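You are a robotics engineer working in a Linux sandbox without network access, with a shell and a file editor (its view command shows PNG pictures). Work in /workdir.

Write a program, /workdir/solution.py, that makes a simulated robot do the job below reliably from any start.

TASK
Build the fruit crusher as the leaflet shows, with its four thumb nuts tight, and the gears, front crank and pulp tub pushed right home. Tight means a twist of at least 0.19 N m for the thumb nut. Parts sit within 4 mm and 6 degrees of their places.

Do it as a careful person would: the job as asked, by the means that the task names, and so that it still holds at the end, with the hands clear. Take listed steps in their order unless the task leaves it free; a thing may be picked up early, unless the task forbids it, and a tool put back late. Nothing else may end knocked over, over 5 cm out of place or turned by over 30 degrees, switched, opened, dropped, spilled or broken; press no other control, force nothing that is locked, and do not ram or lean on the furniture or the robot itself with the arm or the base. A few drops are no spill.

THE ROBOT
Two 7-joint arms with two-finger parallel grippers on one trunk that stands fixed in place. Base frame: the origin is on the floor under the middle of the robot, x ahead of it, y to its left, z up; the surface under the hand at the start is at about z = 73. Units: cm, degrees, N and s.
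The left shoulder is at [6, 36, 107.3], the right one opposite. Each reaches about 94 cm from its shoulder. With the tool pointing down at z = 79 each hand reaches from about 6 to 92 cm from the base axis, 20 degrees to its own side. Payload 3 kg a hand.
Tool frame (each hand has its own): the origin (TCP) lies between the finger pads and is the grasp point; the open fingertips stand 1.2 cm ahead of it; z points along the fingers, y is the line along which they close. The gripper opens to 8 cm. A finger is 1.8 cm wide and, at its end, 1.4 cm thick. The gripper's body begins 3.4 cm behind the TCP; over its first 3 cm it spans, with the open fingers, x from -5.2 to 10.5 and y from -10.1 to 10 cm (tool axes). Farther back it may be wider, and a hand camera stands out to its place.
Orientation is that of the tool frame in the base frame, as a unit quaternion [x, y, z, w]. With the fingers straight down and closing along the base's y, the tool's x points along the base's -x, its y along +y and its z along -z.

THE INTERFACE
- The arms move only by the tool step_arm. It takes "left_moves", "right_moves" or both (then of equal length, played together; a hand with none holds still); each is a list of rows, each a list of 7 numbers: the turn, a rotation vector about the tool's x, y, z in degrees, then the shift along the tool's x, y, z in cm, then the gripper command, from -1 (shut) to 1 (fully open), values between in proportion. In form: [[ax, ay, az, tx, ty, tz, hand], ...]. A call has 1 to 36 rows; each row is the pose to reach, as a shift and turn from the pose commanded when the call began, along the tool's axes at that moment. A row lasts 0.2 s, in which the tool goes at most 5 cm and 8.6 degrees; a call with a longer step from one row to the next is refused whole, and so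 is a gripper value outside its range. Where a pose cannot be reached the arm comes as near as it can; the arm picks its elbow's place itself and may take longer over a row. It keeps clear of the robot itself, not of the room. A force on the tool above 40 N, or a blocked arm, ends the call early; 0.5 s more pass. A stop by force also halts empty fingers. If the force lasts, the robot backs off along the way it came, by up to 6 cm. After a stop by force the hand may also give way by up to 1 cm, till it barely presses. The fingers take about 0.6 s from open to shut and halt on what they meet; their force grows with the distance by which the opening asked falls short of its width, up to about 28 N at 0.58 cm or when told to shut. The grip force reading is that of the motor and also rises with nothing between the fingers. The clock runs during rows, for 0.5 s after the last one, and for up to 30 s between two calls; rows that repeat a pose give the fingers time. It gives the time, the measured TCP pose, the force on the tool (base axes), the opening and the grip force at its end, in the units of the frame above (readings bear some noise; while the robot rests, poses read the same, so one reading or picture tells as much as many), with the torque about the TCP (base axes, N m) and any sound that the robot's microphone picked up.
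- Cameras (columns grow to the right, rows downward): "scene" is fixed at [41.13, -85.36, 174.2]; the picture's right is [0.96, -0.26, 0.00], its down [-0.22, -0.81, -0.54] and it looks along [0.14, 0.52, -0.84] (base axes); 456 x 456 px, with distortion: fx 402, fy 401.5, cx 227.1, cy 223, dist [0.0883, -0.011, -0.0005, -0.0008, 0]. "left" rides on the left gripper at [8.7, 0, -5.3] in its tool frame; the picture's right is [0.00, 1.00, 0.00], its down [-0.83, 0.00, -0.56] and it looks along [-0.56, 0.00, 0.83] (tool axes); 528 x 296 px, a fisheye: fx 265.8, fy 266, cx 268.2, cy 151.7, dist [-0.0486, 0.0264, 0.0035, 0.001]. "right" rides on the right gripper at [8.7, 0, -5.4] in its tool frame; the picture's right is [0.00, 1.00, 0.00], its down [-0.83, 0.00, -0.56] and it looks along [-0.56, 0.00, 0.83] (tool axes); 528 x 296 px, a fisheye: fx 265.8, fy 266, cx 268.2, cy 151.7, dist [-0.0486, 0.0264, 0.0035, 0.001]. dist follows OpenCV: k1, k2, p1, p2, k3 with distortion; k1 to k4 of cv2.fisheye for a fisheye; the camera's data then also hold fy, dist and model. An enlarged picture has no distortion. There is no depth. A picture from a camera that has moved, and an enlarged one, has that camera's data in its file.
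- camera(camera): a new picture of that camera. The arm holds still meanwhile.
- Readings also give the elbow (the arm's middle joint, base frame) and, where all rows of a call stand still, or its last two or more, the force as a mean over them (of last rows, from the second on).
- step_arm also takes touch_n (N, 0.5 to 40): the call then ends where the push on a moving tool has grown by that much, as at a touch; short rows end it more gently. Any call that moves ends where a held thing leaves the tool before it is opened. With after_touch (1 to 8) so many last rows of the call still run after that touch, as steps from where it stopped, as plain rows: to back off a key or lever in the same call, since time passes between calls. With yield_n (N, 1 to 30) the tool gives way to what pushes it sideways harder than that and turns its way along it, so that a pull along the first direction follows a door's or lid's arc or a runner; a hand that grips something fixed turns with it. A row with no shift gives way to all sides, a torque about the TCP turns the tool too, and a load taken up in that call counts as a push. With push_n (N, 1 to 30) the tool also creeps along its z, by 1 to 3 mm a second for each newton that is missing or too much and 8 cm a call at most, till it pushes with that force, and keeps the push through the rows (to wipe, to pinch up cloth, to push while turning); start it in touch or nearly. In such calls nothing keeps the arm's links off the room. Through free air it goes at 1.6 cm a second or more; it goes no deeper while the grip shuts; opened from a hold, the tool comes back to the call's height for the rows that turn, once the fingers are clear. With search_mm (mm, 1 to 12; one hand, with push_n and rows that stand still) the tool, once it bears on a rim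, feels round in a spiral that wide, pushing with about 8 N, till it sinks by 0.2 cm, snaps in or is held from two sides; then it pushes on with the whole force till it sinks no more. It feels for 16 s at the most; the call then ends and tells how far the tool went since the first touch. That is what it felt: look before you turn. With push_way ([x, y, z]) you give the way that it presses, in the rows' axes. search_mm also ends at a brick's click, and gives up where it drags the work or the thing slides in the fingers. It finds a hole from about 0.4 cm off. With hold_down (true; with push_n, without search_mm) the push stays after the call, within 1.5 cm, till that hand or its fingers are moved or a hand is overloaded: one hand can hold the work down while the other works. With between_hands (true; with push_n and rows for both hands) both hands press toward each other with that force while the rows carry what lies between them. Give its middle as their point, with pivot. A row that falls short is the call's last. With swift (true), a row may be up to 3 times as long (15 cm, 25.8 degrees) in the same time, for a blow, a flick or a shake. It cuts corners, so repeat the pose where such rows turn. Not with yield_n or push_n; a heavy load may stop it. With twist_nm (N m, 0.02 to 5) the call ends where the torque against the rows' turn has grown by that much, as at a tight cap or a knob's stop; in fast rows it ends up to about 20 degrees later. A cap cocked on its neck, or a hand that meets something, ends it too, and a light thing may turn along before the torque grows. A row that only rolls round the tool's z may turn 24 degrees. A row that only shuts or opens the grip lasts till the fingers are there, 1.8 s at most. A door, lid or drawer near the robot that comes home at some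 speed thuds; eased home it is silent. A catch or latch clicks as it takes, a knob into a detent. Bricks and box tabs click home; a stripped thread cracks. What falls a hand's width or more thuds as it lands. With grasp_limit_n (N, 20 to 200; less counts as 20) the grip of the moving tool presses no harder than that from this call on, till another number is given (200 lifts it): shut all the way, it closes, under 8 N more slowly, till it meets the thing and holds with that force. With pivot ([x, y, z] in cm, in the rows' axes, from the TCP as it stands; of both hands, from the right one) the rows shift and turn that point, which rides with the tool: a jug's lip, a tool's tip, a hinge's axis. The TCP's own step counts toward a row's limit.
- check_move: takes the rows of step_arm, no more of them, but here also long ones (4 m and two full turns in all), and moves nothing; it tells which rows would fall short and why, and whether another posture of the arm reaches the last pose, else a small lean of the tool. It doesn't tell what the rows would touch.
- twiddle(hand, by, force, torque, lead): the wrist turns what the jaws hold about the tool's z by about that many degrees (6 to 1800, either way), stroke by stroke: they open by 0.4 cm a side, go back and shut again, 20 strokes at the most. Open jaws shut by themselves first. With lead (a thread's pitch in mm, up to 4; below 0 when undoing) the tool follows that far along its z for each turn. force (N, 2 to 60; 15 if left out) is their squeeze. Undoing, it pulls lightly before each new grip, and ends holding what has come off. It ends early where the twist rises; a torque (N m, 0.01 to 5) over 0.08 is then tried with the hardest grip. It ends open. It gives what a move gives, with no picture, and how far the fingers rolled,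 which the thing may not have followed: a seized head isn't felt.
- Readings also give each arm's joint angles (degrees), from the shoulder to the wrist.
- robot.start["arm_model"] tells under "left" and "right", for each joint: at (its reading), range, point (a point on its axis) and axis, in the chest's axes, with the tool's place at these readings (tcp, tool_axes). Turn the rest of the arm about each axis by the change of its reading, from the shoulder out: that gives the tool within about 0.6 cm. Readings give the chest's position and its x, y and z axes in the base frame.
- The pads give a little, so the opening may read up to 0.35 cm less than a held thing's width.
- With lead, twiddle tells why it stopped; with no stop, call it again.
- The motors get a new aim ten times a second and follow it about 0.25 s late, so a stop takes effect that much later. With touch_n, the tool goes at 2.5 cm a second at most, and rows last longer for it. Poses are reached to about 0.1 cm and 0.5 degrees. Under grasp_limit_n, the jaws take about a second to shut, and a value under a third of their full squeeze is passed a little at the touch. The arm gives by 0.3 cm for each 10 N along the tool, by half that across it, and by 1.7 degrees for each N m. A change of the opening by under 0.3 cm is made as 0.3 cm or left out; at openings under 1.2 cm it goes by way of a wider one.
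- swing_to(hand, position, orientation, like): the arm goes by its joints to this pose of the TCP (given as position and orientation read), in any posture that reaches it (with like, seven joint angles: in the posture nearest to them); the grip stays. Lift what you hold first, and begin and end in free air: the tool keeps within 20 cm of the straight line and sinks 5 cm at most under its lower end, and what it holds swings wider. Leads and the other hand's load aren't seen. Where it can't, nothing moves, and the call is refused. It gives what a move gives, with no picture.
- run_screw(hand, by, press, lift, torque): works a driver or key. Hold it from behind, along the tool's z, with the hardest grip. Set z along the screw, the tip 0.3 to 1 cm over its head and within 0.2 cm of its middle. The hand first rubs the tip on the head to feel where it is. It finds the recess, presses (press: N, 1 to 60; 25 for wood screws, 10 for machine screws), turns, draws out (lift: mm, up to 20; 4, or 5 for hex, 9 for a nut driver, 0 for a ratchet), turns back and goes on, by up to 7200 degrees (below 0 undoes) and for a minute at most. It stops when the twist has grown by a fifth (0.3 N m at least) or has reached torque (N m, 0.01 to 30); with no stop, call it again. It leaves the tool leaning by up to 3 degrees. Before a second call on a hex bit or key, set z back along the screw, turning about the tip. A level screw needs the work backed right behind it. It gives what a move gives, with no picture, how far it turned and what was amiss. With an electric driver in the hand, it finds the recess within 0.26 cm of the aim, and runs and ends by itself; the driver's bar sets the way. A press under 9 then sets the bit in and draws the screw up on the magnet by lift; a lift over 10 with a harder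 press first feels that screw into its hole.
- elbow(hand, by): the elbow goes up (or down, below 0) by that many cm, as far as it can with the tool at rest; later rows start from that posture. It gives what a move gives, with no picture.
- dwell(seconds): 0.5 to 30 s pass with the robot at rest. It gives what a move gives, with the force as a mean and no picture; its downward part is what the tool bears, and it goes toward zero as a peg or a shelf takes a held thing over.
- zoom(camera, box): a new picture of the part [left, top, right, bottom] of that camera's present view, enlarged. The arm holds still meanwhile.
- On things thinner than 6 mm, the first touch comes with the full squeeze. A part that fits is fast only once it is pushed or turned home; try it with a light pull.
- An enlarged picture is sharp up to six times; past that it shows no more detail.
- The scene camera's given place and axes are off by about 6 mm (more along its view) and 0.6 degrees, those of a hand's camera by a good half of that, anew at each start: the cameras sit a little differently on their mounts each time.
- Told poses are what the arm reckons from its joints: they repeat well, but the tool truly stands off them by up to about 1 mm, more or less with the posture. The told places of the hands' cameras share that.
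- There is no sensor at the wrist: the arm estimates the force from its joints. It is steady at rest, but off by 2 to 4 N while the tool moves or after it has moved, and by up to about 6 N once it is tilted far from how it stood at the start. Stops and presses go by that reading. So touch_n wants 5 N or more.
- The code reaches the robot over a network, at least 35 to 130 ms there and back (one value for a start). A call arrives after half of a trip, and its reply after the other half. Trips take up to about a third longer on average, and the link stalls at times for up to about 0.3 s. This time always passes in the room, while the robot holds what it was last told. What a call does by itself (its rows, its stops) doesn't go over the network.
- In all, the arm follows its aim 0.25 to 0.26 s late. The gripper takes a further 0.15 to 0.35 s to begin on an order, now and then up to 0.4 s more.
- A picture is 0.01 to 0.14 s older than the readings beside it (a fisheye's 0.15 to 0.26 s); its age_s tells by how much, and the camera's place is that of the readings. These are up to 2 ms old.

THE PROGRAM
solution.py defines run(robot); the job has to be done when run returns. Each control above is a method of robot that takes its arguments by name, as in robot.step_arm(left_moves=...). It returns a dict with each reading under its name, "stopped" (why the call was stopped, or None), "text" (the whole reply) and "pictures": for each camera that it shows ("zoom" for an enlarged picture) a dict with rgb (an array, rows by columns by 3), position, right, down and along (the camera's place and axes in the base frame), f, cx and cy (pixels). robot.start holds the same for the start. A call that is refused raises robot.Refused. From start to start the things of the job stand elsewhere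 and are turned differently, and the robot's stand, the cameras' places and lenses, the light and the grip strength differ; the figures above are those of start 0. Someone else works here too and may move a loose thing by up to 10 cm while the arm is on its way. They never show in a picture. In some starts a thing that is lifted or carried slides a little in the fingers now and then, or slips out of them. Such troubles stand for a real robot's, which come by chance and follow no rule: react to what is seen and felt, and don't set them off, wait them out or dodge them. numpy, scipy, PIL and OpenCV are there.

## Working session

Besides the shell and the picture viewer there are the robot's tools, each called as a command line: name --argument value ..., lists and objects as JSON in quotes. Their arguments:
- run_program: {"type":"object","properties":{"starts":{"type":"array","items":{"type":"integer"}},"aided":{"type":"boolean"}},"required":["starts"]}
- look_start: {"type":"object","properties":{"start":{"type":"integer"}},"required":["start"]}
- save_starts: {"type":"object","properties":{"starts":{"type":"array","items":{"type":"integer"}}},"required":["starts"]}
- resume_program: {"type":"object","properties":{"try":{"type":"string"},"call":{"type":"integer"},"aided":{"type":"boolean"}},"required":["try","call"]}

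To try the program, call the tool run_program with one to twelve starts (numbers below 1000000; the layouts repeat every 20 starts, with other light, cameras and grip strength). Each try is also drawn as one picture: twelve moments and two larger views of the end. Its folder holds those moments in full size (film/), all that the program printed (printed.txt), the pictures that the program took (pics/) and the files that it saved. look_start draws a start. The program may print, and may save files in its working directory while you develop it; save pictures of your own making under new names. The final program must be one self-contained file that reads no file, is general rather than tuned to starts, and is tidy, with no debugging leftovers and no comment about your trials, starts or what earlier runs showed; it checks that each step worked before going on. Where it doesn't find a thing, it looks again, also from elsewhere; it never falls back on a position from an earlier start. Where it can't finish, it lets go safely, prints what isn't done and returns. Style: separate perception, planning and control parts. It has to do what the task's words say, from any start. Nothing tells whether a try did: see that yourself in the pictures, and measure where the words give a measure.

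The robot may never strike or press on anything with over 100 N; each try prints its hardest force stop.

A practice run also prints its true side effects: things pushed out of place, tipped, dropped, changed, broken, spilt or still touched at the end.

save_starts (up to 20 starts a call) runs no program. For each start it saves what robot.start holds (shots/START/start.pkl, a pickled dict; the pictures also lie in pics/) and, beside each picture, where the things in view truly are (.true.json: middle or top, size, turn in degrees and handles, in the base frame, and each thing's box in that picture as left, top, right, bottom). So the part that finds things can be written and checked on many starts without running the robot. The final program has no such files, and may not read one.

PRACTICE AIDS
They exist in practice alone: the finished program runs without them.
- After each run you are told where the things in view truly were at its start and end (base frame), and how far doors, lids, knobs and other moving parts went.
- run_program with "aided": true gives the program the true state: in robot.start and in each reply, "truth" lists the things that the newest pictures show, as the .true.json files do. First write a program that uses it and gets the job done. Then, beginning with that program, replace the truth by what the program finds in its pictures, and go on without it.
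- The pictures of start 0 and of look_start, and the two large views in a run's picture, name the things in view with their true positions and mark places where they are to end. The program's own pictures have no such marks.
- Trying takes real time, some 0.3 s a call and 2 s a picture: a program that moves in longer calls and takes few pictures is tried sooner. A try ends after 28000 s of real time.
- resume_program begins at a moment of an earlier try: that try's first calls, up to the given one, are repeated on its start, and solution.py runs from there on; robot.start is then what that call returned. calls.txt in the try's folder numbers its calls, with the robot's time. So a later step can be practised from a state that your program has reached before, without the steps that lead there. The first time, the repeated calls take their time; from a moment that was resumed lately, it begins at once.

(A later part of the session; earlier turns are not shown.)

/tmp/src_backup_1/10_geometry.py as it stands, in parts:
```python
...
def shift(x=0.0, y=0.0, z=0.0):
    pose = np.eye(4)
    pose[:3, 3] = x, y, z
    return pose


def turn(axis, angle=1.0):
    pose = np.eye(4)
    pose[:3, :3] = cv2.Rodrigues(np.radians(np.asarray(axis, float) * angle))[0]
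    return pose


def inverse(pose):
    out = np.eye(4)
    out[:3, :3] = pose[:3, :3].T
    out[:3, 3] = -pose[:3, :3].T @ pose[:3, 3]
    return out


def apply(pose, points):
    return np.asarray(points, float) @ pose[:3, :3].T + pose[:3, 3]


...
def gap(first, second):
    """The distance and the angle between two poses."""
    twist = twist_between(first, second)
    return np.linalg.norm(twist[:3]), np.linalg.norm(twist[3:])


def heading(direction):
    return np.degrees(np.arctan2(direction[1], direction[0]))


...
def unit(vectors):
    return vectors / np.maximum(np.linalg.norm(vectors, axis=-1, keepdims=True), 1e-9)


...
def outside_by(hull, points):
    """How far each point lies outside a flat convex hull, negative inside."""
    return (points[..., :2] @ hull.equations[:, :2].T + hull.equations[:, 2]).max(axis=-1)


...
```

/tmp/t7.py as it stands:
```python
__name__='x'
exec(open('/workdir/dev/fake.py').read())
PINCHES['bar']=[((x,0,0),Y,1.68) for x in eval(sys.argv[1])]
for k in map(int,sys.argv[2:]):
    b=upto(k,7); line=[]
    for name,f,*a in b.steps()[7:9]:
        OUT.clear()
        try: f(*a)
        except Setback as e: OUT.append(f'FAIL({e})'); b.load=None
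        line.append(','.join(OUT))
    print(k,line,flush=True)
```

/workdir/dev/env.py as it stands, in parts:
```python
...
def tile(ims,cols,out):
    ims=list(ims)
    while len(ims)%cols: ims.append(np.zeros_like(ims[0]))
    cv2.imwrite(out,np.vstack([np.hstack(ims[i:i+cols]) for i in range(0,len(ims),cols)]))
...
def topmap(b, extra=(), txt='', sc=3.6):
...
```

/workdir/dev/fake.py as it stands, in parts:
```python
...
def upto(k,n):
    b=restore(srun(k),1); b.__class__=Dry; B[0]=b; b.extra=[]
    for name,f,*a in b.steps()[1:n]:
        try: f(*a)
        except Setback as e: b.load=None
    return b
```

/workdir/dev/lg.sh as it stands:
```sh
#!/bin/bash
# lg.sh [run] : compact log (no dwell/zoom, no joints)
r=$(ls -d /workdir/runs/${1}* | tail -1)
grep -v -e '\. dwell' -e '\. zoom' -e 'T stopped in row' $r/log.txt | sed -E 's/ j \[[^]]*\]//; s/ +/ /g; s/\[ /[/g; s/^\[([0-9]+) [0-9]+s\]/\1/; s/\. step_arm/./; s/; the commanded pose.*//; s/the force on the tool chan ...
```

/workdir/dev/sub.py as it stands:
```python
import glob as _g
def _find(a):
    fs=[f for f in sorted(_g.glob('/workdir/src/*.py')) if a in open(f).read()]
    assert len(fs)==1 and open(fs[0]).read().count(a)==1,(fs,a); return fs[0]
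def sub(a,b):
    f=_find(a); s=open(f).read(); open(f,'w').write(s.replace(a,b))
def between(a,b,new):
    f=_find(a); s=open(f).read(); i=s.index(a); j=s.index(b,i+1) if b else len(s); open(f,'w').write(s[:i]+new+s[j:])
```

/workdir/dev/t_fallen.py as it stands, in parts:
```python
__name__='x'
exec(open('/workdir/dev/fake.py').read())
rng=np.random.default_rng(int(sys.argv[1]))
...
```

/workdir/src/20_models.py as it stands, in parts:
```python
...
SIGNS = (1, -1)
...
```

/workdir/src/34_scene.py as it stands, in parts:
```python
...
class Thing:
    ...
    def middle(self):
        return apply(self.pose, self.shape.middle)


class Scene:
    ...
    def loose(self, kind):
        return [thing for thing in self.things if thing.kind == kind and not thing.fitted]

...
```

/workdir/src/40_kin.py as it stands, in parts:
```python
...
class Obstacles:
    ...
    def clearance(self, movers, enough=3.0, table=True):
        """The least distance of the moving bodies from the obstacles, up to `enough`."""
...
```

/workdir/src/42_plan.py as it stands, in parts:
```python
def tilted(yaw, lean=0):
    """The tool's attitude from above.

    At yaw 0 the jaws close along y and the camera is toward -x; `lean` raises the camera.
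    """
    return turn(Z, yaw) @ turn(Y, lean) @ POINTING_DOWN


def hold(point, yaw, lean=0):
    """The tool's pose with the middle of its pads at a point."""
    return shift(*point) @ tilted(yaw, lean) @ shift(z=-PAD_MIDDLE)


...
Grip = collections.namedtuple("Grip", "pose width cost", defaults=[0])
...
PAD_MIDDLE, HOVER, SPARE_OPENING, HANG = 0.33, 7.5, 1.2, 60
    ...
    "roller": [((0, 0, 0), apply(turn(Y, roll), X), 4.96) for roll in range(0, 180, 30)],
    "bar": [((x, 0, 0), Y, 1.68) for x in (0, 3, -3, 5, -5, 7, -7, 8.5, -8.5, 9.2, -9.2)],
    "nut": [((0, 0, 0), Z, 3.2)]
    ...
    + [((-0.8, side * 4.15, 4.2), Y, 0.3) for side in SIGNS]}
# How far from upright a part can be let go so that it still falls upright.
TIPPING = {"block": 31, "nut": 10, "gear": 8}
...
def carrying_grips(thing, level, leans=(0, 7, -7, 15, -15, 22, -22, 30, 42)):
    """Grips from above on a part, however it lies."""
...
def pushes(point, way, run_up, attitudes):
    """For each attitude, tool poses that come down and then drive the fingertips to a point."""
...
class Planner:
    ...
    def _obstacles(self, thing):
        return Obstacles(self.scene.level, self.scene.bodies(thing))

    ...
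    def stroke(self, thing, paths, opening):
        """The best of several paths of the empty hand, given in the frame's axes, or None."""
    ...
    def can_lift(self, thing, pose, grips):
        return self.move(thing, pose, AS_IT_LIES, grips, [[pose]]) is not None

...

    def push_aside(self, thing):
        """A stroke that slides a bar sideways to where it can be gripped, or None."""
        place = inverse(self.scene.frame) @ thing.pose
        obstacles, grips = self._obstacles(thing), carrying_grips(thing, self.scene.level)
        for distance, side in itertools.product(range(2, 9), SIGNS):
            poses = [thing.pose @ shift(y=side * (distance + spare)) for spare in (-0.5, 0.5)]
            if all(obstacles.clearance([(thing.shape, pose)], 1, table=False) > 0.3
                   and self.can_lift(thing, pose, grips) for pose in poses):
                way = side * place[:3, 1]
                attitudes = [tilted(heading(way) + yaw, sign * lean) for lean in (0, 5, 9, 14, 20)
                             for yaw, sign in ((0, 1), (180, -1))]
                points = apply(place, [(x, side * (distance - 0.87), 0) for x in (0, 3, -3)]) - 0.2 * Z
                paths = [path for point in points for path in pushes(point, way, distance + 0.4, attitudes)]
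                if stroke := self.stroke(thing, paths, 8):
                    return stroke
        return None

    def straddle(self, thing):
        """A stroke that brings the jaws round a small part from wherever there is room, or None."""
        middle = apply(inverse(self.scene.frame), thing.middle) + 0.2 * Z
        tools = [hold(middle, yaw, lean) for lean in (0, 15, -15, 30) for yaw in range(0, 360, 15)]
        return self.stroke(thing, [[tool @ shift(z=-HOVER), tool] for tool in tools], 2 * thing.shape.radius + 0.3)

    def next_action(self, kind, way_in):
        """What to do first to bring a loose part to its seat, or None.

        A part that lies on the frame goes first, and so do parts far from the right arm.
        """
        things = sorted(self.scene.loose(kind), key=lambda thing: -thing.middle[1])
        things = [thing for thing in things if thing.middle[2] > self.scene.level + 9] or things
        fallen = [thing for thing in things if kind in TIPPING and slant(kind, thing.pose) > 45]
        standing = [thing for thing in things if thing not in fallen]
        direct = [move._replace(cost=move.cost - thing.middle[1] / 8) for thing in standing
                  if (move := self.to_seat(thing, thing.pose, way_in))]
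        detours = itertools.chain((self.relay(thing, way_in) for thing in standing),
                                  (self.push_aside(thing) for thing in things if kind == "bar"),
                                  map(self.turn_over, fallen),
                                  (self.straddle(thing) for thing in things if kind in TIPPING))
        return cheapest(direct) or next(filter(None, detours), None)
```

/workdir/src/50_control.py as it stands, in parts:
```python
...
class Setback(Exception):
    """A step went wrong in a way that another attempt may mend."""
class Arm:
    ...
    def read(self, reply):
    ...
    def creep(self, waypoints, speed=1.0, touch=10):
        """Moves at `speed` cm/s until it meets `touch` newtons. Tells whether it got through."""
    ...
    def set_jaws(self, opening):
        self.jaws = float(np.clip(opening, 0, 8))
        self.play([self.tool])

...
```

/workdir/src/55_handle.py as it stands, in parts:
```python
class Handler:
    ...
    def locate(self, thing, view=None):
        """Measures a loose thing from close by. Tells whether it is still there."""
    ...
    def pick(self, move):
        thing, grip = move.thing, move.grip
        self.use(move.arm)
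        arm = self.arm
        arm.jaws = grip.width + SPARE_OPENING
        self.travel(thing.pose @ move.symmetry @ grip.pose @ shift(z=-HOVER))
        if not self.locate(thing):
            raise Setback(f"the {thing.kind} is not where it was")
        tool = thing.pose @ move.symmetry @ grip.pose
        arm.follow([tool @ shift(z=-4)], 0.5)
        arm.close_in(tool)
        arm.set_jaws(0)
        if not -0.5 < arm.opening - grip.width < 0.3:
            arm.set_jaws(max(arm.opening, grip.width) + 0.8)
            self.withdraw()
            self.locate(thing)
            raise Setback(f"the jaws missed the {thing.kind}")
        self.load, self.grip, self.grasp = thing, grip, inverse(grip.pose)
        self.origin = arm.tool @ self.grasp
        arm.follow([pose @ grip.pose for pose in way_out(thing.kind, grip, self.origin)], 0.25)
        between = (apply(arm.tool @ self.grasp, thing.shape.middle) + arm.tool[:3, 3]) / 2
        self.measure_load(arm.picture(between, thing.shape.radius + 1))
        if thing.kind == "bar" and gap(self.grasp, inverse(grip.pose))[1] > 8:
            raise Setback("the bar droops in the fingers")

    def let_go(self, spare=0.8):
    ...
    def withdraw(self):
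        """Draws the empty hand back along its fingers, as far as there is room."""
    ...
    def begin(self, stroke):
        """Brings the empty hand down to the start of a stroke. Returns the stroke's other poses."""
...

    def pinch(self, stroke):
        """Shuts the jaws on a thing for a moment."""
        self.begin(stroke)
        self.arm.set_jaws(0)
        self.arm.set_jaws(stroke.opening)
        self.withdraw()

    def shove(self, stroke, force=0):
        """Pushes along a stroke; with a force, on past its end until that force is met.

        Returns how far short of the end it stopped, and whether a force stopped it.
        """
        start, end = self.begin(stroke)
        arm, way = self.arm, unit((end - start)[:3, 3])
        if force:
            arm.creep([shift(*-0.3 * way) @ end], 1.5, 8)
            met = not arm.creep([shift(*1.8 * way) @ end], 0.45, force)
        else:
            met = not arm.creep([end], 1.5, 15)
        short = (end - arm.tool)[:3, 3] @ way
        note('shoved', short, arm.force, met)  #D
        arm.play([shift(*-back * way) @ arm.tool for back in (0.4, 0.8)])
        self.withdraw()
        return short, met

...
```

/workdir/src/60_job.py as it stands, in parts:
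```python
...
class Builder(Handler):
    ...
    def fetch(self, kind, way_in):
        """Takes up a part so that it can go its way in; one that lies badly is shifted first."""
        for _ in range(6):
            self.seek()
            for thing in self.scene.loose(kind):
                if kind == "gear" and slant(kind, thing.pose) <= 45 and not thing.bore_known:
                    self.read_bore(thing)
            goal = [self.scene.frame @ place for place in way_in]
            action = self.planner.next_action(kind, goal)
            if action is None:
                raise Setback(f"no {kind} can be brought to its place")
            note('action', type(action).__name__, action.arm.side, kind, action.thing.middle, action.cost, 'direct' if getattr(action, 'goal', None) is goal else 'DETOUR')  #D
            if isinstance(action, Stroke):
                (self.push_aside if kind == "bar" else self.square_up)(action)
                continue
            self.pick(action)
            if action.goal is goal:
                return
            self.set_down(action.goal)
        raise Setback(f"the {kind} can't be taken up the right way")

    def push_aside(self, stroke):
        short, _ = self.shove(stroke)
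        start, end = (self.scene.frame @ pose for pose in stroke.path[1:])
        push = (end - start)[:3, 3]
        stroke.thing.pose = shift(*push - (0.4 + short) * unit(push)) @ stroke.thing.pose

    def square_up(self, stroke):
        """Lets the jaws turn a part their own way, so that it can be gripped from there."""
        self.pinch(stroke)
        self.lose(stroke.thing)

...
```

run_program --starts '[166,173,176,178,179,180,184,192]'

```text
start 166: the program ran to its end; ended at 1904 s after 619 calls; force stops 0; side effects: none; picture: runs/036_start166/film.png
truly, at the start (base frame, cm): bearing block middle [58.7, 13.2, 74.3], turned 118.0 degrees; bearing block middle [56.9, -0.2, 74.3], turned -1.0 degrees; bearing block middle [54.2, 6.5, 74.3], turned 158.0 degrees; bearing block middle [52.6, 35.0, 74.3], turned -97.0 degrees; fluted roller middle [63.3, -45.4, 76.6], turned 2.0 degrees; gear middle [52.7, -53.3, 77.1], turned 5.0 degrees; keeper bar middle [42.1, -19.0, 73.5], turned 2.0 degrees; fluted roller middle [71.7, -45.1, 76.6], turned -178.0 degrees; gear middle [53.2, -58.7, 77.1], turned 5.0 degrees; keeper bar middle [47.4, -16.3, 73.5], turned -4.0 degrees; crank middle [50.6, -33.7, 74.1], turned 9.0 degrees; hopper middle [78.9, 26.2, 76.9], turned -167.0 degrees; pulp tub middle [73.3, 6.9, 75.5], turned -176.0 degrees; thumb nut middle [59.4, 20.5, 74.6], turned 10.0 degrees; thumb nut middle [46.7, 23.4, 74.6], turned -65.0 degrees; thumb nut middle [48.8, 11.0, 74.6], turned -63.0 degrees
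truly, at the end (base frame, cm): bearing block middle [62.4, -9.4, 84.2], turned 90.0 degrees; bearing block middle [62.4, -20.6, 84.2], turned -90.0 degrees; bearing block middle [67.6, -20.6, 84.2], turned 90.0 degrees; bearing block middle [67.6, -9.4, 84.2], turned -90.0 degrees; fluted roller middle [62.4, -16.6, 84.5], turned 180.0 degrees; keeper bar middle [65.1, -9.4, 86.0], turned 90.0 degrees; fluted roller middle [67.5, -16.6, 84.5], turned 0.0 degrees; keeper bar middle [65.1, -20.6, 86.0], turned -90.0 degrees; crank middle [62.2, -27.2, 81.1], turned 179.0 degrees; hopper middle [65.0, -15.0, 91.4], turned 90.0 degrees; pulp tub middle [63.4, -15.1, 77.1], turned -90.0 degrees; thumb nut middle [56.5, -9.4, 88.1], turned -7.0 degrees; thumb nut middle [73.5, -9.4, 88.1], turned -68.0 degrees; thumb nut middle [73.5, -20.6, 88.1], turned -77.0 degrees; thumb nut middle [56.5, -20.6, 88.1], turned -132.0 degrees
BUILT

start 173: the program ran to its end; ended at 2065 s after 619 calls; force stops 0; side effects: none; picture: runs/036_start173/film.png
truly, at the start (base frame, cm): bearing block middle [49.0, 18.5, 74.3], turned -74.0 degrees; bearing block middle [50.3, 24.7, 74.3], turned -45.0 degrees; bearing block middle [36.5, -1.6, 74.3], turned -128.0 degrees; bearing block middle [43.4, -35.6, 74.3], turned 161.0 degrees; fluted roller middle [59.6, -56.5, 76.6], turned -5.0 degrees; gear middle [48.5, -58.4, 77.1], turned 15.0 degrees; keeper bar middle [51.2, -41.9, 73.5], turned -91.0 degrees; fluted roller middle [67.9, -57.3, 76.6], turned 175.0 degrees; gear middle [49.8, -63.6, 77.1], turned 15.0 degrees; keeper bar middle [41.5, -19.1, 73.5], turned -6.0 degrees; crank middle [46.2, -48.7, 74.1], turned -3.0 degrees; hopper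 middle [63.9, 18.6, 76.9], turned 5.0 degrees; pulp tub middle [55.7, -0.8, 75.5], turned 127.0 degrees; thumb nut middle [42.5, 18.6, 74.6], turned -119.0 degrees; thumb nut middle [39.9, 7.7, 74.6], turned 100.0 degrees; thumb nut middle [42.8, 2.5, 74.6], turned -89.0 degrees
truly, at the end (base frame, cm): bearing block middle [62.6, -19.4, 84.2], turned -90.0 degrees; bearing block middle [57.4, -30.6, 84.2], turned -90.0 degrees; bearing block middle [57.4, -19.4, 84.2], turned -90.0 degrees; bearing block middle [62.6, -30.6, 84.2], turned 90.0 degrees; fluted roller middle [62.6, -26.6, 84.5], turned 0.0 degrees; gear middle [62.6, -32.6, 84.5], turned 0.0 degrees; keeper bar middle [60.0, -30.6, 86.0], turned -90.0 degrees; fluted roller middle [57.4, -26.6, 84.5], turned 180.0 degrees; gear middle [57.4, -32.6, 84.6], turned 180.0 degrees; keeper bar middle [60.0, -19.4, 86.0], turned 90.0 degrees; crank middle [57.4, -37.3, 81.1], turned -21.0 degrees; hopper middle [60.0, -25.0, 91.4], turned 90.0 degrees; pulp tub middle [58.4, -25.2, 77.1], turned -90.0 degrees; thumb nut middle [68.5, -19.4, 88.1], turned -134.0 degrees; thumb nut middle [51.5, -19.4, 88.1], turned 93.0 degrees; thumb nut middle [68.5, -30.6, 88.1], turned -92.0 degrees
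BUILT

start 176: the program ran to its end; ended at 1936 s after 618 calls; force stops 0; side effects: none; picture: runs/036_start176/film.png
truly, at the start (base frame, cm): bearing block middle [52.4, 36.2, 74.3], turned -61.0 degrees; bearing block middle [44.0, 10.6, 74.3], turned 78.0 degrees; bearing block middle [83.3, 11.5, 74.3], turned -74.0 degrees; bearing block middle [74.8, 4.6, 74.3], turned 177.0 degrees; fluted roller middle [57.4, -31.6, 76.6], turned -4.0 degrees; gear middle [41.9, -42.2, 77.1], turned 36.0 degrees; keeper bar middle [38.8, -0.3, 73.5], turned 5.0 degrees; fluted roller middle [65.8, -32.3, 76.6], turned 176.0 degrees; gear middle [45.1, -46.6, 77.1], turned 36.0 degrees; keeper bar middle [43.7, -7.4, 73.5], turned -2.0 degrees; crank middle [46.6, -25.5, 74.1], turned 15.0 degrees; hopper middle [69.8, 39.5, 76.9], turned -19.0 degrees; pulp tub middle [61.7, 18.2, 75.5], turned -89.0 degrees; thumb nut middle [37.6, 33.5, 74.6], turned 17.0 degrees; thumb nut middle [48.8, 22.2, 74.6], turned -55.0 degrees; thumb nut middle [53.1, 8.7, 74.6], turned -105.0 degrees
truly, at the end (base frame, cm): bearing block middle [62.6, 0.6, 84.2], turned -90.0 degrees; bearing block middle [57.4, 0.6, 84.2], turned 90.0 degrees; bearing block middle [62.6, -10.6, 84.2], turned -90.0 degrees; bearing block middle [57.4, -10.6, 84.2], turned 90.0 degrees; fluted roller middle [62.6, -6.6, 84.5], turned 0.0 degrees; gear middle [62.6, -12.6, 84.5], turned 0.0 degrees; keeper bar middle [60.1, 0.6, 86.0], turned 90.0 degrees; fluted roller middle [57.4, -6.6, 84.5], turned 180.0 degrees; gear middle [57.4, -12.6, 84.5], turned -180.0 degrees; keeper bar middle [60.0, -10.6, 86.0], turned -90.0 degrees; crank middle [57.4, -17.3, 81.1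], turned -138.0 degrees; hopper middle [59.9, -5.1, 91.4], turned -90.0 degrees; pulp tub middle [58.4, -5.1, 77.1], turned -90.0 degrees; thumb nut middle [68.5, 0.6, 88.1], turned 10.0 degrees; thumb nut middle [51.5, 0.6, 88.1], turned -80.0 degrees; thumb nut middle [51.5, -10.6, 88.1], turned -125.0 degrees
BUILT

start 178: the program ran to its end; ended at 826 s after 423 calls; force stops 0; side effects: none; picture: runs/036_start178/film.png
truly, at the start (base frame, cm): bearing block middle [28.3, 25.8, 74.3], turned 114.0 degrees; bearing block middle [23.3, 20.0, 74.3], turned -57.0 degrees; bearing block middle [41.3, 20.3, 74.3], turned -174.0 degrees; bearing block middle [60.1, -13.1, 74.3], turned -67.0 degrees; fluted roller middle [45.0, -51.4, 76.6], turned -18.0 degrees; gear middle [25.7, -59.2, 77.1], turned 1.0 degrees; keeper bar middle [24.3, -22.6, 73.5], turned 5.0 degrees; fluted roller middle [52.9, -54.0, 76.6], turned 162.0 degrees; gear middle [25.8, -64.6, 77.1], turned 1.0 degrees; keeper bar middle [29.8, -26.3, 73.5], turned -1.0 degrees; crank middle [31.4, -46.4, 74.1], turned -13.0 degrees; hopper middle [54.5, 18.8, 76.9], turned -13.0 degrees; pulp tub middle [48.9, -3.0, 75.5], turned -72.0 degrees; thumb nut middle [34.4, 13.0, 74.6], turned -64.0 degrees; thumb nut middle [25.8, 9.5, 74.6], turned -88.0 degrees; thumb nut middle [32.7, -9.2, 74.6], turned -85.0 degrees
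truly, at the end (base frame, cm): bearing block middle [47.6, -19.4, 84.2], turned 90.0 degrees; bearing block middle [42.4, -30.6, 84.2], turned -90.0 degrees; bearing block middle [47.6, -30.6, 84.2], turned -90.0 degrees; fluted roller middle [47.7, -26.7, 84.5], turned 0.0 degrees; gear middle [25.7, -59.2, 77.1], turned 1.0 degrees; fluted roller middle [42.4, -26.8, 84.5], turned 0.0 degrees; gear middle [25.8, -64.6, 77.1], turned 1.0 degrees; keeper bar middle [28.0, -26.6, 73.5], turned -2.0 degrees; crank middle [31.4, -46.4, 74.1], turned -13.0 degrees; hopper middle [54.5, 18.8, 76.9], turned -13.0 degrees; pulp tub middle [48.9, -3.0, 75.5], turned -72.0 degrees; thumb nut middle [34.4, 13.0, 74.6], turned -64.0 degrees; thumb nut middle [25.8, 9.5, 74.6], turned -88.0 degrees; thumb nut middle [32.7, -9.2, 74.6], turned -85.0 degrees; thumb nut middle [35.1, 4.1, 74.6], turned 166.0 degrees; gear rest middle [25.7, -61.9, 74.3], turned -89.0 degrees
right keeper bar: the bar droops in the fingers
right keeper bar: the bar droops in the fingers
right keeper bar: the bar droops in the fingers
right keeper bar: the bar droops in the fingers
right keeper bar: the bar droops in the fingers
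right keeper bar: the bar droops in the fingers
GAVE UP at 8 right keeper bar

start 179: the program ran to its end; ended at 1875 s after 656 calls; force stops 0; side effects: none; picture: runs/036_start179/film.png
truly, at the start (base frame, cm): bearing block middle [46.8, 20.8, 74.3], turned 124.0 degrees; bearing block middle [62.9, 1.8, 74.3], turned 132.0 degrees; bearing block middle [53.4, -11.6, 74.3], turned 165.0 degrees; bearing block middle [65.0, 8.2, 74.3], turned -127.0 degrees; fluted roller middle [64.9, -58.7, 76.6], turned -11.0 degrees; gear middle [47.2, -58.2, 77.1], turned -10.0 degrees; keeper bar middle [43.7, -26.9, 73.5], turned -6.0 degrees; fluted roller middle [73.1, -60.3, 76.6], turned 169.0 degrees; gear middle [46.2, -63.5, 77.1], turned -10.0 degrees; keeper bar middle [48.8, -19.8, 73.5], turned 3.0 degrees; crank middle [46.4, -43.6, 74.1], turned 15.0 degrees; hopper middle [81.6, 12.2, 76.9], turned -102.0 degrees; pulp tub middle [73.1, -8.8, 75.5], turned -102.0 degrees; thumb nut middle [54.4, 12.7, 74.6], turned -78.0 degrees; thumb nut middle [47.9, 13.8, 74.6], turned -81.0 degrees; thumb nut middle [54.7, 4.4, 74.6], turned -73.0 degrees
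truly, at the end (base frame, cm): bearing block middle [67.6, -19.4, 84.2], turned 90.0 degrees; bearing block middle [67.6, -30.6, 84.2], turned 90.0 degrees; bearing block middle [62.4, -30.6, 84.2], turned 90.0 degrees; bearing block middle [62.4, -19.4, 84.2], turned -90.0 degrees; fluted roller middle [67.6, -26.6, 84.5], turned 0.0 degrees; keeper bar middle [65.0, -19.4, 86.0], turned -90.0 degrees; fluted roller middle [62.4, -26.6, 84.5], turned 180.0 degrees; gear middle [62.3, -32.6, 84.5], turned 180.0 degrees; keeper bar middle [65.0, -30.6, 86.0], turned -90.0 degrees; crank middle [62.4, -37.2, 81.0], turned 6.0 degrees; hopper middle [65.0, -24.9, 91.4], turned -90.0 degrees; pulp tub middle [63.4, -25.0, 77.1], turned -90.0 degrees; thumb nut middle [56.5, -19.4, 88.1], turned -105.0 degrees; thumb nut middle [73.5, -19.4, 88.1], turned -92.0 degrees; thumb nut middle [73.5, -30.6, 88.1], turned 164.0 degrees; thumb nut middle [56.5, -30.6, 88.1], turned 14.0 degrees
crank: the jaws missed the crank
hopper: the part slipped out of the fingers
hopper: the part slipped out of the fingers
BUILT

start 180: the program ran to its end; ended at 1960 s after 679 calls; force stops 0; side effects: none; picture: runs/036_start180/film.png
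truly, at the start (base frame, cm): bearing block middle [42.2, 27.6, 74.3], turned 67.0 degrees; bearing block middle [51.3, 22.9, 74.3], turned -176.0 degrees; bearing block middle [47.3, -6.3, 74.3], turned 145.0 degrees; bearing block middle [74.0, -0.1, 74.3], turned 179.0 degrees; fluted roller middle [58.4, -55.7, 76.6], turned -1.0 degrees; gear middle [45.8, -59.0, 77.1], turned 3.0 degrees; keeper bar middle [35.3, 8.6, 73.5], turned -177.0 degrees; fluted roller middle [66.7, -55.8, 76.6], turned 179.0 degrees; gear middle [46.1, -64.4, 77.1], turned 3.0 degrees; keeper bar middle [42.0, -20.6, 73.5], turned -21.0 degrees; crank middle [46.1, -41.6, 74.1], turned 19.0 degrees; hopper middle [75.1, 26.7, 76.9], turned 54.0 degrees; pulp tub middle [61.3, -0.1, 75.5], turned -124.0 degrees; thumb nut middle [40.5, 19.7, 74.6], turned -157.0 degrees; thumb nut middle [46.3, 17.7, 74.6], turned -70.0 degrees; thumb nut middle [42.2, 7.2, 74.6], turned -112.0 degrees
truly, at the end (base frame, cm): bearing block middle [62.5, -14.4, 84.2], turned 90.0 degrees; bearing block middle [57.4, -14.4, 84.2], turned -90.0 degrees; bearing block middle [62.6, -25.6, 84.2], turned -90.0 degrees; bearing block middle [57.4, -25.6, 84.2], turned 90.0 degrees; fluted roller middle [57.4, -21.6, 84.5], turned 180.0 degrees; gear middle [62.6, -27.6, 84.5], turned 0.0 degrees; keeper bar middle [60.0, -14.4, 86.0], turned -90.0 degrees; fluted roller middle [62.6, -21.6, 84.5], turned 0.0 degrees; gear middle [57.3, -27.6, 84.5], turned 180.0 degrees; keeper bar middle [60.0, -25.7, 86.0], turned 90.0 degrees; crank middle [57.4, -32.3, 81.1], turned -82.0 degrees; hopper middle [60.0, -20.1, 91.4], turned 90.0 degrees; pulp tub middle [58.4, -20.0, 77.1], turned -90.0 degrees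; thumb nut middle [68.5, -14.4, 88.1], turned -174.0 degrees; thumb nut middle [51.5, -14.4, 88.1], turned -86.0 degrees; thumb nut middle [68.5, -25.6, 88.1], turned -120.0 degrees
front right bearing block: the jaws missed the block
crank: the part slipped out of the fingers
BUILT

start 184: the program ran to its end; ended at 1961 s after 690 calls; force stops 0; side effects: none; picture: runs/036_start184/film.png
truly, at the start (base frame, cm): bearing block middle [37.3, 7.4, 74.3], turned 177.0 degrees; bearing block middle [56.3, 18.0, 74.3], turned 141.0 degrees; bearing block middle [49.8, 18.3, 74.3], turned -130.0 degrees; bearing block middle [55.3, 4.9, 74.3], turned -123.0 degrees; fluted roller middle [58.3, -49.8, 76.6], turned 10.0 degrees; gear middle [47.3, -52.3, 77.1], turned -1.0 degrees; keeper bar middle [41.2, -12.1, 73.5], turned 23.0 degrees; fluted roller middle [66.6, -48.4, 76.6], turned -170.0 degrees; gear middle [47.2, -57.7, 77.1], turned -1.0 degrees; keeper bar middle [50.2, -30.3, 73.5], turned 78.0 degrees; crank middle [42.9, -40.1, 74.1], turned 0.0 degrees; hopper middle [55.2, 33.0, 76.9], turned -111.0 degrees; pulp tub middle [69.5, 4.6, 75.5], turned -104.0 degrees; thumb nut middle [41.6, 23.0, 74.6], turned -38.0 degrees; thumb nut middle [44.7, 18.2, 74.6], turned -88.0 degrees; thumb nut middle [40.0, 12.7, 74.6], turned 161.0 degrees
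truly, at the end (base frame, cm): bearing block middle [57.4, -9.4, 84.2], turned 90.0 degrees; bearing block middle [62.5, -9.4, 84.2], turned 90.0 degrees; bearing block middle [57.4, -20.6, 84.2], turned -90.0 degrees; bearing block middle [62.6, -20.6, 84.2], turned -90.0 degrees; fluted roller middle [57.4, -16.6, 84.5], turned 180.0 degrees; gear middle [62.5, -22.6, 84.5], turned 0.0 degrees; keeper bar middle [60.0, -9.4, 86.0], turned -90.0 degrees; fluted roller middle [62.5, -16.6, 84.5], turned 0.0 degrees; gear middle [57.4, -22.6, 84.5], turned 180.0 degrees; keeper bar middle [60.0, -20.7, 86.0], turned -90.0 degrees; crank middle [57.4, -27.2, 81.0], turned -37.0 degrees; hopper middle [60.0, -15.0, 91.4], turned -90.0 degrees; pulp tub middle [58.4, -15.0, 77.1], turned -90.0 degrees; thumb nut middle [68.5, -9.4, 88.1], turned -33.0 degrees; thumb nut middle [51.5, -9.4, 88.1], turned -102.0 degrees; thumb nut middle [68.5, -20.6, 88.1], turned 50.0 degrees
front right bearing block: the part slipped out of the fingers
front gear: the part slipped out of the fingers
BUILT

start 192: the program ran to its end; ended at 1901 s after 658 calls; force stops 0; side effects: none; picture: runs/036_start192/film.png
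truly, at the start (base frame, cm): bearing block middle [33.9, 26.7, 74.3], turned 3.0 degrees; bearing block middle [40.6, 38.3, 74.3], turned 12.0 degrees; bearing block middle [63.7, 2.9, 74.3], turned 171.0 degrees; bearing block middle [62.2, -9.2, 74.3], turned 88.0 degrees; fluted roller middle [42.8, -37.8, 76.6], turned 5.0 degrees; gear middle [30.0, -42.5, 77.1], turned 19.0 degrees; keeper bar middle [47.1, -21.1, 73.5], turned -93.0 degrees; fluted roller middle [51.2, -37.0, 76.6], turned -175.0 degrees; gear middle [31.7, -47.6, 77.1], turned 19.0 degrees; keeper bar middle [26.6, -3.5, 73.5], turned 7.0 degrees; crank middle [30.0, -24.8, 74.1], turned -15.0 degrees; hopper middle [54.7, 36.3, 76.9], turned -122.0 degrees; pulp tub middle [41.7, 14.4, 75.5], turned -66.0 degrees; thumb nut middle [34.7, 38.5, 74.6], turned -106.0 degrees; thumb nut middle [27.1, 27.8, 74.6], turned -147.0 degrees; thumb nut middle [26.5, 19.5, 74.6], turned -69.0 degrees
truly, at the end (base frame, cm): bearing block middle [47.6, 0.6, 84.2], turned 90.0 degrees; bearing block middle [42.4, -10.6, 84.2], turned 90.0 degrees; bearing block middle [42.4, 0.6, 84.2], turned 90.0 degrees; bearing block middle [47.6, -10.6, 84.2], turned 90.0 degrees; fluted roller middle [42.4, -6.6, 84.5], turned 180.0 degrees; gear middle [42.4, -12.6, 84.5], turned 180.0 degrees; keeper bar middle [45.0, -10.6, 86.0], turned 90.0 degrees; fluted roller middle [47.5, -6.6, 84.5], turned 0.0 degrees; gear middle [47.5, -12.6, 84.5], turned 0.0 degrees; keeper bar middle [45.0, 0.6, 86.0], turned -90.0 degrees; crank middle [42.2, -17.3, 81.0], turned -166.0 degrees; hopper middle [45.0, -5.1, 91.4], turned -90.0 degrees; pulp tub middle [43.4, -4.9, 77.1], turned -91.0 degrees; thumb nut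 middle [53.5, 0.6, 88.1], turned -114.0 degrees; thumb nut middle [53.5, -10.6, 88.1], turned -112.0 degrees; thumb nut middle [36.5, 0.6, 88.1], turned -80.0 degrees
BUILT
```

```bash
cd /workdir; dev/lg.sh 036_start178 140 | awk '/===== 8 /,/===== 9 /' | grep -v -E 'T head|T stops|T (left|right) hand out|elbow' | sed -E 's/\. ([lr]) ([0-9]+) \[[^]]*\]/\1/' | head -32; dev/lg.sh 036_start178 140 | awk '/===== 8 /,/===== 9 /' | grep -E 'action|load' | tail -8;  for r in 179 180 184; do dev/lg.sh 036_start$r 170 | grep -v -E 'T head|T stops' | grep -B2 'SETBACK.*slipped' | sed -E 's/\. ([lr]) ([0-9]+) \[[^]]*\]/\1 \2/' | grep -v SETBACK; done
```

```text
302 ===== 8 right keeper bar
302 action Stroke left bar [29.77 -26.3 73.47] 0.34 DETOUR
303 l p [31.76 -26.3 79.35] F [1.8 1.3 0.8] w 7.99 g 0.0 
304 l {'touch_n': 10} p [31.71 -26.39 74.43] F [2. 0. 1.6] w 7.99 g 0.1 
305 l {'touch_n': 15} p [29.44 -26.27 74.4 ] F [5. 0.1 2.9] w 7.99 g 0.1 
305 shoved 0.085 [5. 0.1 2.9] False
306 l p [30.11 -26.27 74.39] F [-0.7 2.1 1.7] w 7.99 g 0.1 
307 l p [29.02 -26.26 81.73] F [2. 0.8 2.1] w 7.99 g 0.1 
307 action Move right bar [27.86 -26.27 73.48] 5.385 DETOUR
308 l p [64.11 25.35 93.93] F [1.1 0.7 0. ] w 7.99 g 0.1 
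309 l p [20.07 76.03 111.56] F [2.5 -0.2 1.5] w 7.99 g 0.1 
311 r p [44.52 -37.89 93.56] F [-0.4 -1.5 0.1] w 2.88 g 0.0 
312 r p [27.97 -14.21 81.46] F [0.1 -0.5 0.3] w 2.88 g 0.0 
315 locate bar [-0.22 -0.04 0.14 0.06 -0.56 -0.02] 0.921
316 r p [27.75 -15.58 78.35] F [0.1 0. 0.7] w 2.88 g 0.1 
317 r {'touch_n': 10} p [27.84 -16.92 74.72] F [-0.9 0.6 0.9] w 2.88 g 0.3 
318 r p [27.84 -16.9 74.73] F [-0.9 0.9 1. ] w 1.68 g 28.9 
319 r p [27.8 -16.95 79.75] F [-0.6 -0.3 -2.2] w 1.68 g 28.8 
321 load bar [-0.14 0.02 0.42 0.13 -13.19 -0.35] 0.894
321 SETBACK right keeper bar the bar droops in the fingers
323 r {'touch_n': 25} p [27.82 -16.89 83.78] F [-0.8 -0.9 -2. ] w 1.68 g 28.8 
324 r p [27.87 -16.76 88.8 ] F [-0.1 0.7 0.1] w 1.68 g 29.1 
325 r {'touch_n': 14} p [27.86 -16.82 80.11] F [-1.1 -0.7 -0.3] w 1.68 g 29.5 
327 r {'touch_n': 10} p [27.83 -16.78 75.14] F [-1.2 -1.4 0.4] w 1.68 g 29.7 
328 r p [27.84 -16.77 75.14] F [-0.8 -1.4 0.8] w 2.47 g 0.0 
329 r p [27.85 -12.45 81.29] F [-0.4 -0.3 -0.4] w 2.47 g 0.1 
331 locate bar [0.04 -0.17 -0.02 0.22 0.27 0.16] 0.889
331 action Move right bar [27.76 -26.38 73.6 ] 5.34 DETOUR
332 r p [27.84 -14.3 81.49] F [-1. -0.9 0.6] w 2.88 g 0.0 
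334 locate bar [0.02 -0.01 0.04 -0.01 0.03 0.03] 0.924
335 r p [27.9 -15.58 78.33] F [-0.3 -0.3 -0.1] w 2.88 g 0.0 
336 r {'touch_n': 10} p [27.88 -17.01 74.56] F [-0.2 0.3 0.2] w 2.88 g 0.0 
349 action Move right bar [27.78 -26.37 73.61] 5.414 DETOUR
358 load bar [-0.19 0.03 0.41 0.89 -13.26 0.45] 0.922
367 action Move right bar [27.89 -26.44 73.57] 5.447 DETOUR
376 load bar [-0.1 0.01 0.32 0.16 -13.89 -0.17] 0.921
385 action Move right bar [27.98 -26.57 73.57] 5.739 DETOUR
394 load bar [0.02 0.01 0.34 -0.31 -14.16 -0.44] 0.917
403 action Move right bar [28.02 -26.62 73.59] 5.808 DETOUR
412 load bar [-0.07 0.02 0.32 -0.22 -13.97 -0.45] 0.893
553 load hopper [-0.03 -0.01 0.07 0.46 -0.12 0.09] 0.887
554 l 13 p [82.94 18.93 98.48] F [-1.3 -0.2 0.3] w 0.0 g 20.1 stopped in row 6 (left hand): the held thing left the tool
--
578 l 16 p [55.7 5.09 90.25] F [-2.6 0.4 -1.6] w 0.29 g 26.2 
579 l 17 {'touch_n': 14} p [55.68 5.05 83.5 ] F [-2.3 -0.5 -0.4] w 0.0 g 19.7 stopped in row 17 (left hand): the held thing left the
553 r 1 p [41.82 -40.29 74.63] F [-0.8 -0.6 1.5] w 2.09 g 34.8 
554 r 7 p [41.89 -40.29 79.57] F [1. -1.5 -0.3] w 0.0 g 23.9 stopped in row 7 (right hand): the held thing left the tool
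173 r 1 p [50.46 18.94 74.63] F [-0.9 -0.7 1.2] w 3.29 g 32.9 
174 r 7 p [50.53 18.98 79.22] F [-1.1 -0.8 0. ] w 0.0 g 25.8 stopped in row 6 (right hand): the held thing left the tool
--
526 r 1 p [47.09 -57.78 79.21] F [-0.9 0.1 0.7] w 1.33 g 32.7 
527 r 7 p [47.05 -57.74 83.72] F [-1.1 0.1 -0.6] w 0.0 g 23.4 stopped in row 6 (right hand): the held thing left the tool
```

```bash
cd /workdir && cat > /tmp/t10.py <<'EOF'
__name__='x'
exec(open('/workdir/dev/fake.py').read())
ims=[]
for k in (9,10,15,17,18,2):
    b=upto(k,8); t=b.scene.loose('bar')[0]
    G=carrying_grips(t,b.scene.level)
    ok=collections.defaultdict(list)
    for g in G:
        if b.planner.can_lift(t,t.pose,[g]): ok[round(float(apply(g.pose,PAD_MIDDLE*Z)[0]),1)].append(round(float(np.degrees(np.arcsin(g.pose[0,2])))))
    print(k,dict(ok))
    im=topmap(b,txt='',sc=7); x,y=t.middle[:2]; r,c=int((102-x)*7),int((58-y)*7)
    im=cv2.copyMakeBorder(im,200,200,200,200,0,value=(255,255,255))[r:r+400,c:c+400].copy(); cv2.putText(im,str(k),(5,20),0,.7,(0,0,255),2); cv2.rectangle(im,(0,0),(399,399),(0,0,0)); ims.append(im)
tile(ims,3,'/tmp/a.png')
EOF
python3 /tmp/t10.py
```

```text
9 {9.2: [-22, -22, -30, -42]}
10 {-8.5: [30, 42], 9.2: [-42], -9.2: [22, 30, 42, 22]}
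15 {7.0: [-22, -22, -42], 8.5: [-7, -15, -22, -7, -15, -22, -30, -42], 9.2: [0, -7, -15, -22, 0, -7, -15, -22, -30, -42]}
17 {}
18 {}
2 {-7.0: [22, 22], -8.5: [7, 15, 22, 7, 15, 22], -9.2: [7, 15, 7, 15, 22]}
```

View /tmp/a.png

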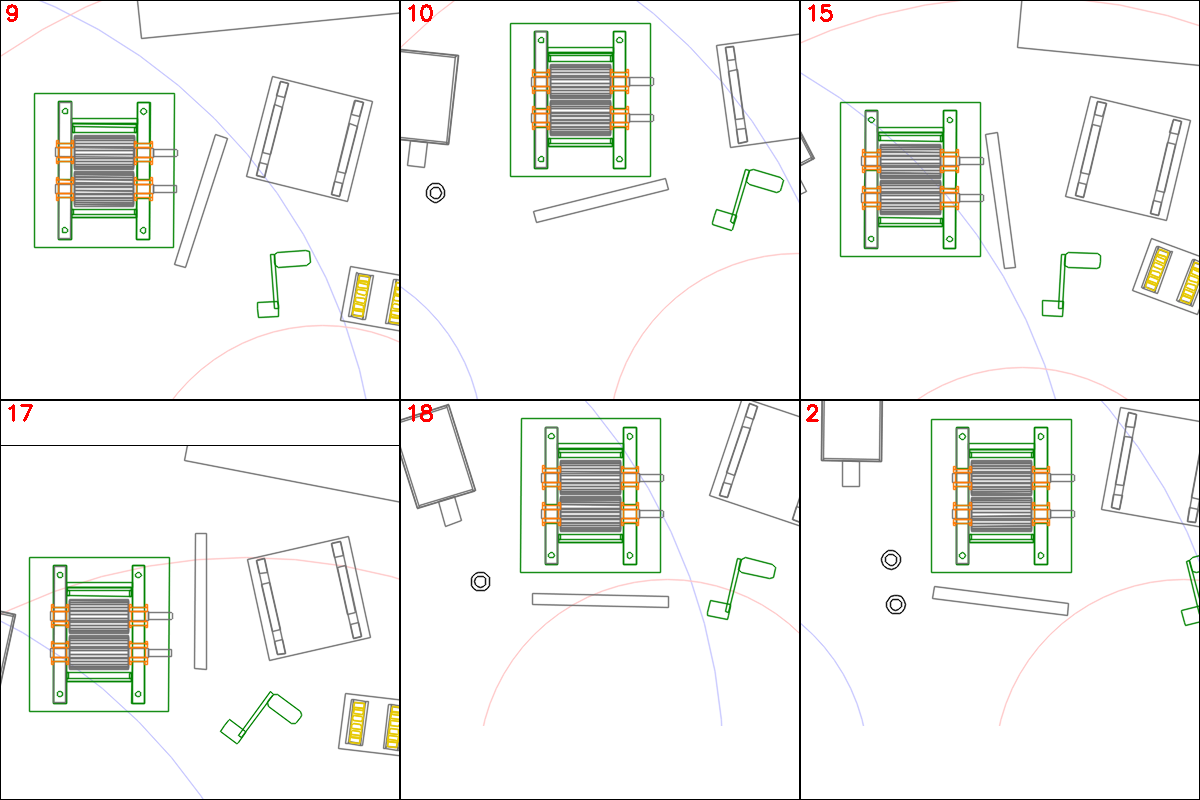

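```bash
cd /workdir && cat > /tmp/e.py <<'EOF'
exec(open('/workdir/dev/sub.py').read())
sub('''for x in (0, 3, -3, 5, -5, 7, -7, 8.5, -8.5, 9.2, -9.2)],''','''for x in (0, 3, -3, 5, -5)],''')
sub('''# How far from upright a part can be let go''','''# Grips near the ends of a bar, by which it can be drawn but not lifted.
END_GRIPS = {end: [Grip(hold((end * x, 0, 0.66 + lean / 130), yaw, sign * end * lean), 1.68)
                   for lean in (0, 15, 22, 30, 42) for x in (7, 8.5, 9.2)
                   for yaw, sign in ((0, 1), (180, -1))] for end in SIGNS}
# How far from upright a part can be let go''')
between('''    def push_aside(self, thing):
        """A stroke that slides''','''    def straddle(self''','''    def _frees(self, bar, way, distance, grips):
        """Whether a bar can slide so far along one of its own axes, and be gripped there."""
        poses = [bar.pose @ shift(*way * slid) for slid in (distance / 2, distance - 0.5, distance + 0.5)]
        bodies = [(bar.shape, pose) for pose in poses]
        return (self._obstacles(bar).clearance(bodies, 1, table=False) > 0.15
                and outside_by(self.scene.ground, apply(poses[-1], bar.shape.corners)).max() < 1.5
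                and all(self.can_lift(bar, pose, grips) for pose in poses[1:]))

    def push_aside(self, bar, grips):
        """A stroke that pushes a bar sideways to where one of the grips reaches it, or None."""
        place = inverse(self.scene.frame) @ bar.pose
        for distance, side in itertools.product(range(2, 9), SIGNS):
            if self._frees(bar, side * Y, distance, grips):
                way = side * place[:3, 1]
                attitudes = [tilted(heading(way) + yaw, sign * lean) for lean in (0, 5, 9, 14, 20)
                             for yaw, sign in ((0, 1), (180, -1))]
                points = apply(place, [(x, side * (distance - 0.87), 0) for x in (0, 3, -3)]) - 0.2 * Z
                paths = [path for point in points for path in pushes(point, way, distance + 0.4, attitudes)]
                if stroke := self.stroke(bar, paths, 8):
                    return stroke
        return None

    def draw_out(self, bar, grips):
        """A stroke that draws a bar by its end to where one of the grips reaches it, or None."""
        place = inverse(self.scene.frame) @ shift(*bar.middle[:2], self.scene.level + 0.49)
        place = place @ turn(Z, heading(bar.pose[:3, 0]))
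        for distance, end in itertools.product(range(3, 22, 2), SIGNS):
            if self._frees(bar, end * X, distance, grips):
                paths = [[place @ grip.pose @ shift(z=-HOVER), place @ grip.pose,
                          place @ shift(end * distance, 0, 0.1) @ grip.pose] for grip in END_GRIPS[end]]
                if stroke := self.stroke(bar, paths, 1.68 + SPARE_OPENING):
                    return stroke
        return None

    def slide_out(self, bar):
        """A stroke toward freeing a bar that lies too near something to be lifted, or None."""
        grips = carrying_grips(bar, self.scene.level)
        return (self.push_aside(bar, grips) or self.draw_out(bar, grips)
                or self.push_aside(bar, END_GRIPS[1] + END_GRIPS[-1]))

''')
sub('''(self.push_aside(thing) for thing in things if kind == "bar"),''','''(self.slide_out(thing) for thing in things if kind == "bar"),''')
between('''    def pinch(self, stroke):''','''    def shove(self''','''    def pinch(self, stroke):
        """Shuts the jaws on a thing at the start of a stroke, and opens them at its end."""
        onward = self.begin(stroke)[1:]
        self.arm.set_jaws(0)
        if onward:
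            self.arm.creep(onward, 2.0, 14)
        self.arm.set_jaws(stroke.opening)
        self.withdraw()

''')
between('''    def push_aside(self, stroke):''','''    def square_up''','''    def slide_bar(self, stroke):
        """Pushes a bar with the open fingers, or draws it between them."""
        start, end = (self.scene.frame @ pose for pose in stroke.path[1:])
        way = (end - start)[:3, 3]
        if stroke.opening < 8:
            self.pinch(stroke)
        else:
            way -= (0.4 + self.shove(stroke)[0]) * unit(way)
        stroke.thing.pose = shift(*way) @ stroke.thing.pose
        self.locate(stroke.thing)

''')
sub('''(self.push_aside if kind == "bar"''','''(self.slide_bar if kind == "bar"''')
sub('''        if thing.kind == "bar" and gap(self.grasp, inverse(grip.pose))[1] > 8:
            raise Setback("the bar droops in the fingers")
''','')
EOF
python3 /tmp/e.py; sed -i "s/^PINCHES\['bar'\].*//; s/b=upto(k,7); line=\[\]/b=upto(k,7); line=[]; t0=time.time()/; s/print(k,line,flush=True)/print(k,round(time.time()-t0),line,flush=True)/" /tmp/t7.py
(python3 /tmp/t7.py x 0 1 2 3 4 5 6 7 8 9 > /tmp/d1.txt 2>&1 & python3 /tmp/t7.py x 10 11 12 13 14 15 16 17 18 19 > /tmp/d2.txt 2>&1; wait); cat /tmp/d1.txt /tmp/d2.txt
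```

```text
0 6 ['L-0.2', 'L3.1~,R3.3']
1 2 ['R4.3', 'R6.6']
2 3 ['L1.9', 'L1.9>,sL1.9,L2.5']
3 2 ['R1.9', 'L4.2']
4 6 ['R5.2', 'L3.4~,R3.5']
5 3 ['R3.5', 'R0.4>,sR0.4,R7.4']
6 9 ['R3.2', 'R6.4~,[unreach 2/36],[jump j5 112],R0.4,[unreach 1/15],[jump j5 106]']
7 7 ['L2.2', 'R4.6~,L2.6']
8 5 ['R2.2', 'L0.4>,sL0.4,R2.4']
9 7 ['R0.6', 'R1.8>,R3.6~,R2.2']
10 17 ['L4.6', 'R0.4>,R6.0~,R1.5']
11 6 ['L2.1', 'L3.9~,R3.5']
12 2 ['R4.5', 'R2.2>,sR2.2,R7.6']
13 1 ['R6.4', 'R10.0,[jump j5 77],[jump j5 66]']
14 6 ['R4.4', 'R3.5~,L-0.1']
15 7 ['R3.3', 'R0.7>,R3.9~,[unreach 4/15],[jump j5 82],[jump j5 68],R3.6']
16 6 ['R1.5', 'L4.7~,R1.7']
17 7 ['R5.7', 'R2.1>,sR2.1,R8.4']
18 4 ['L4.7', 'L0.8>,sL0.8,L6.2']
19 1 ['R4.1', 'R6.9']
```

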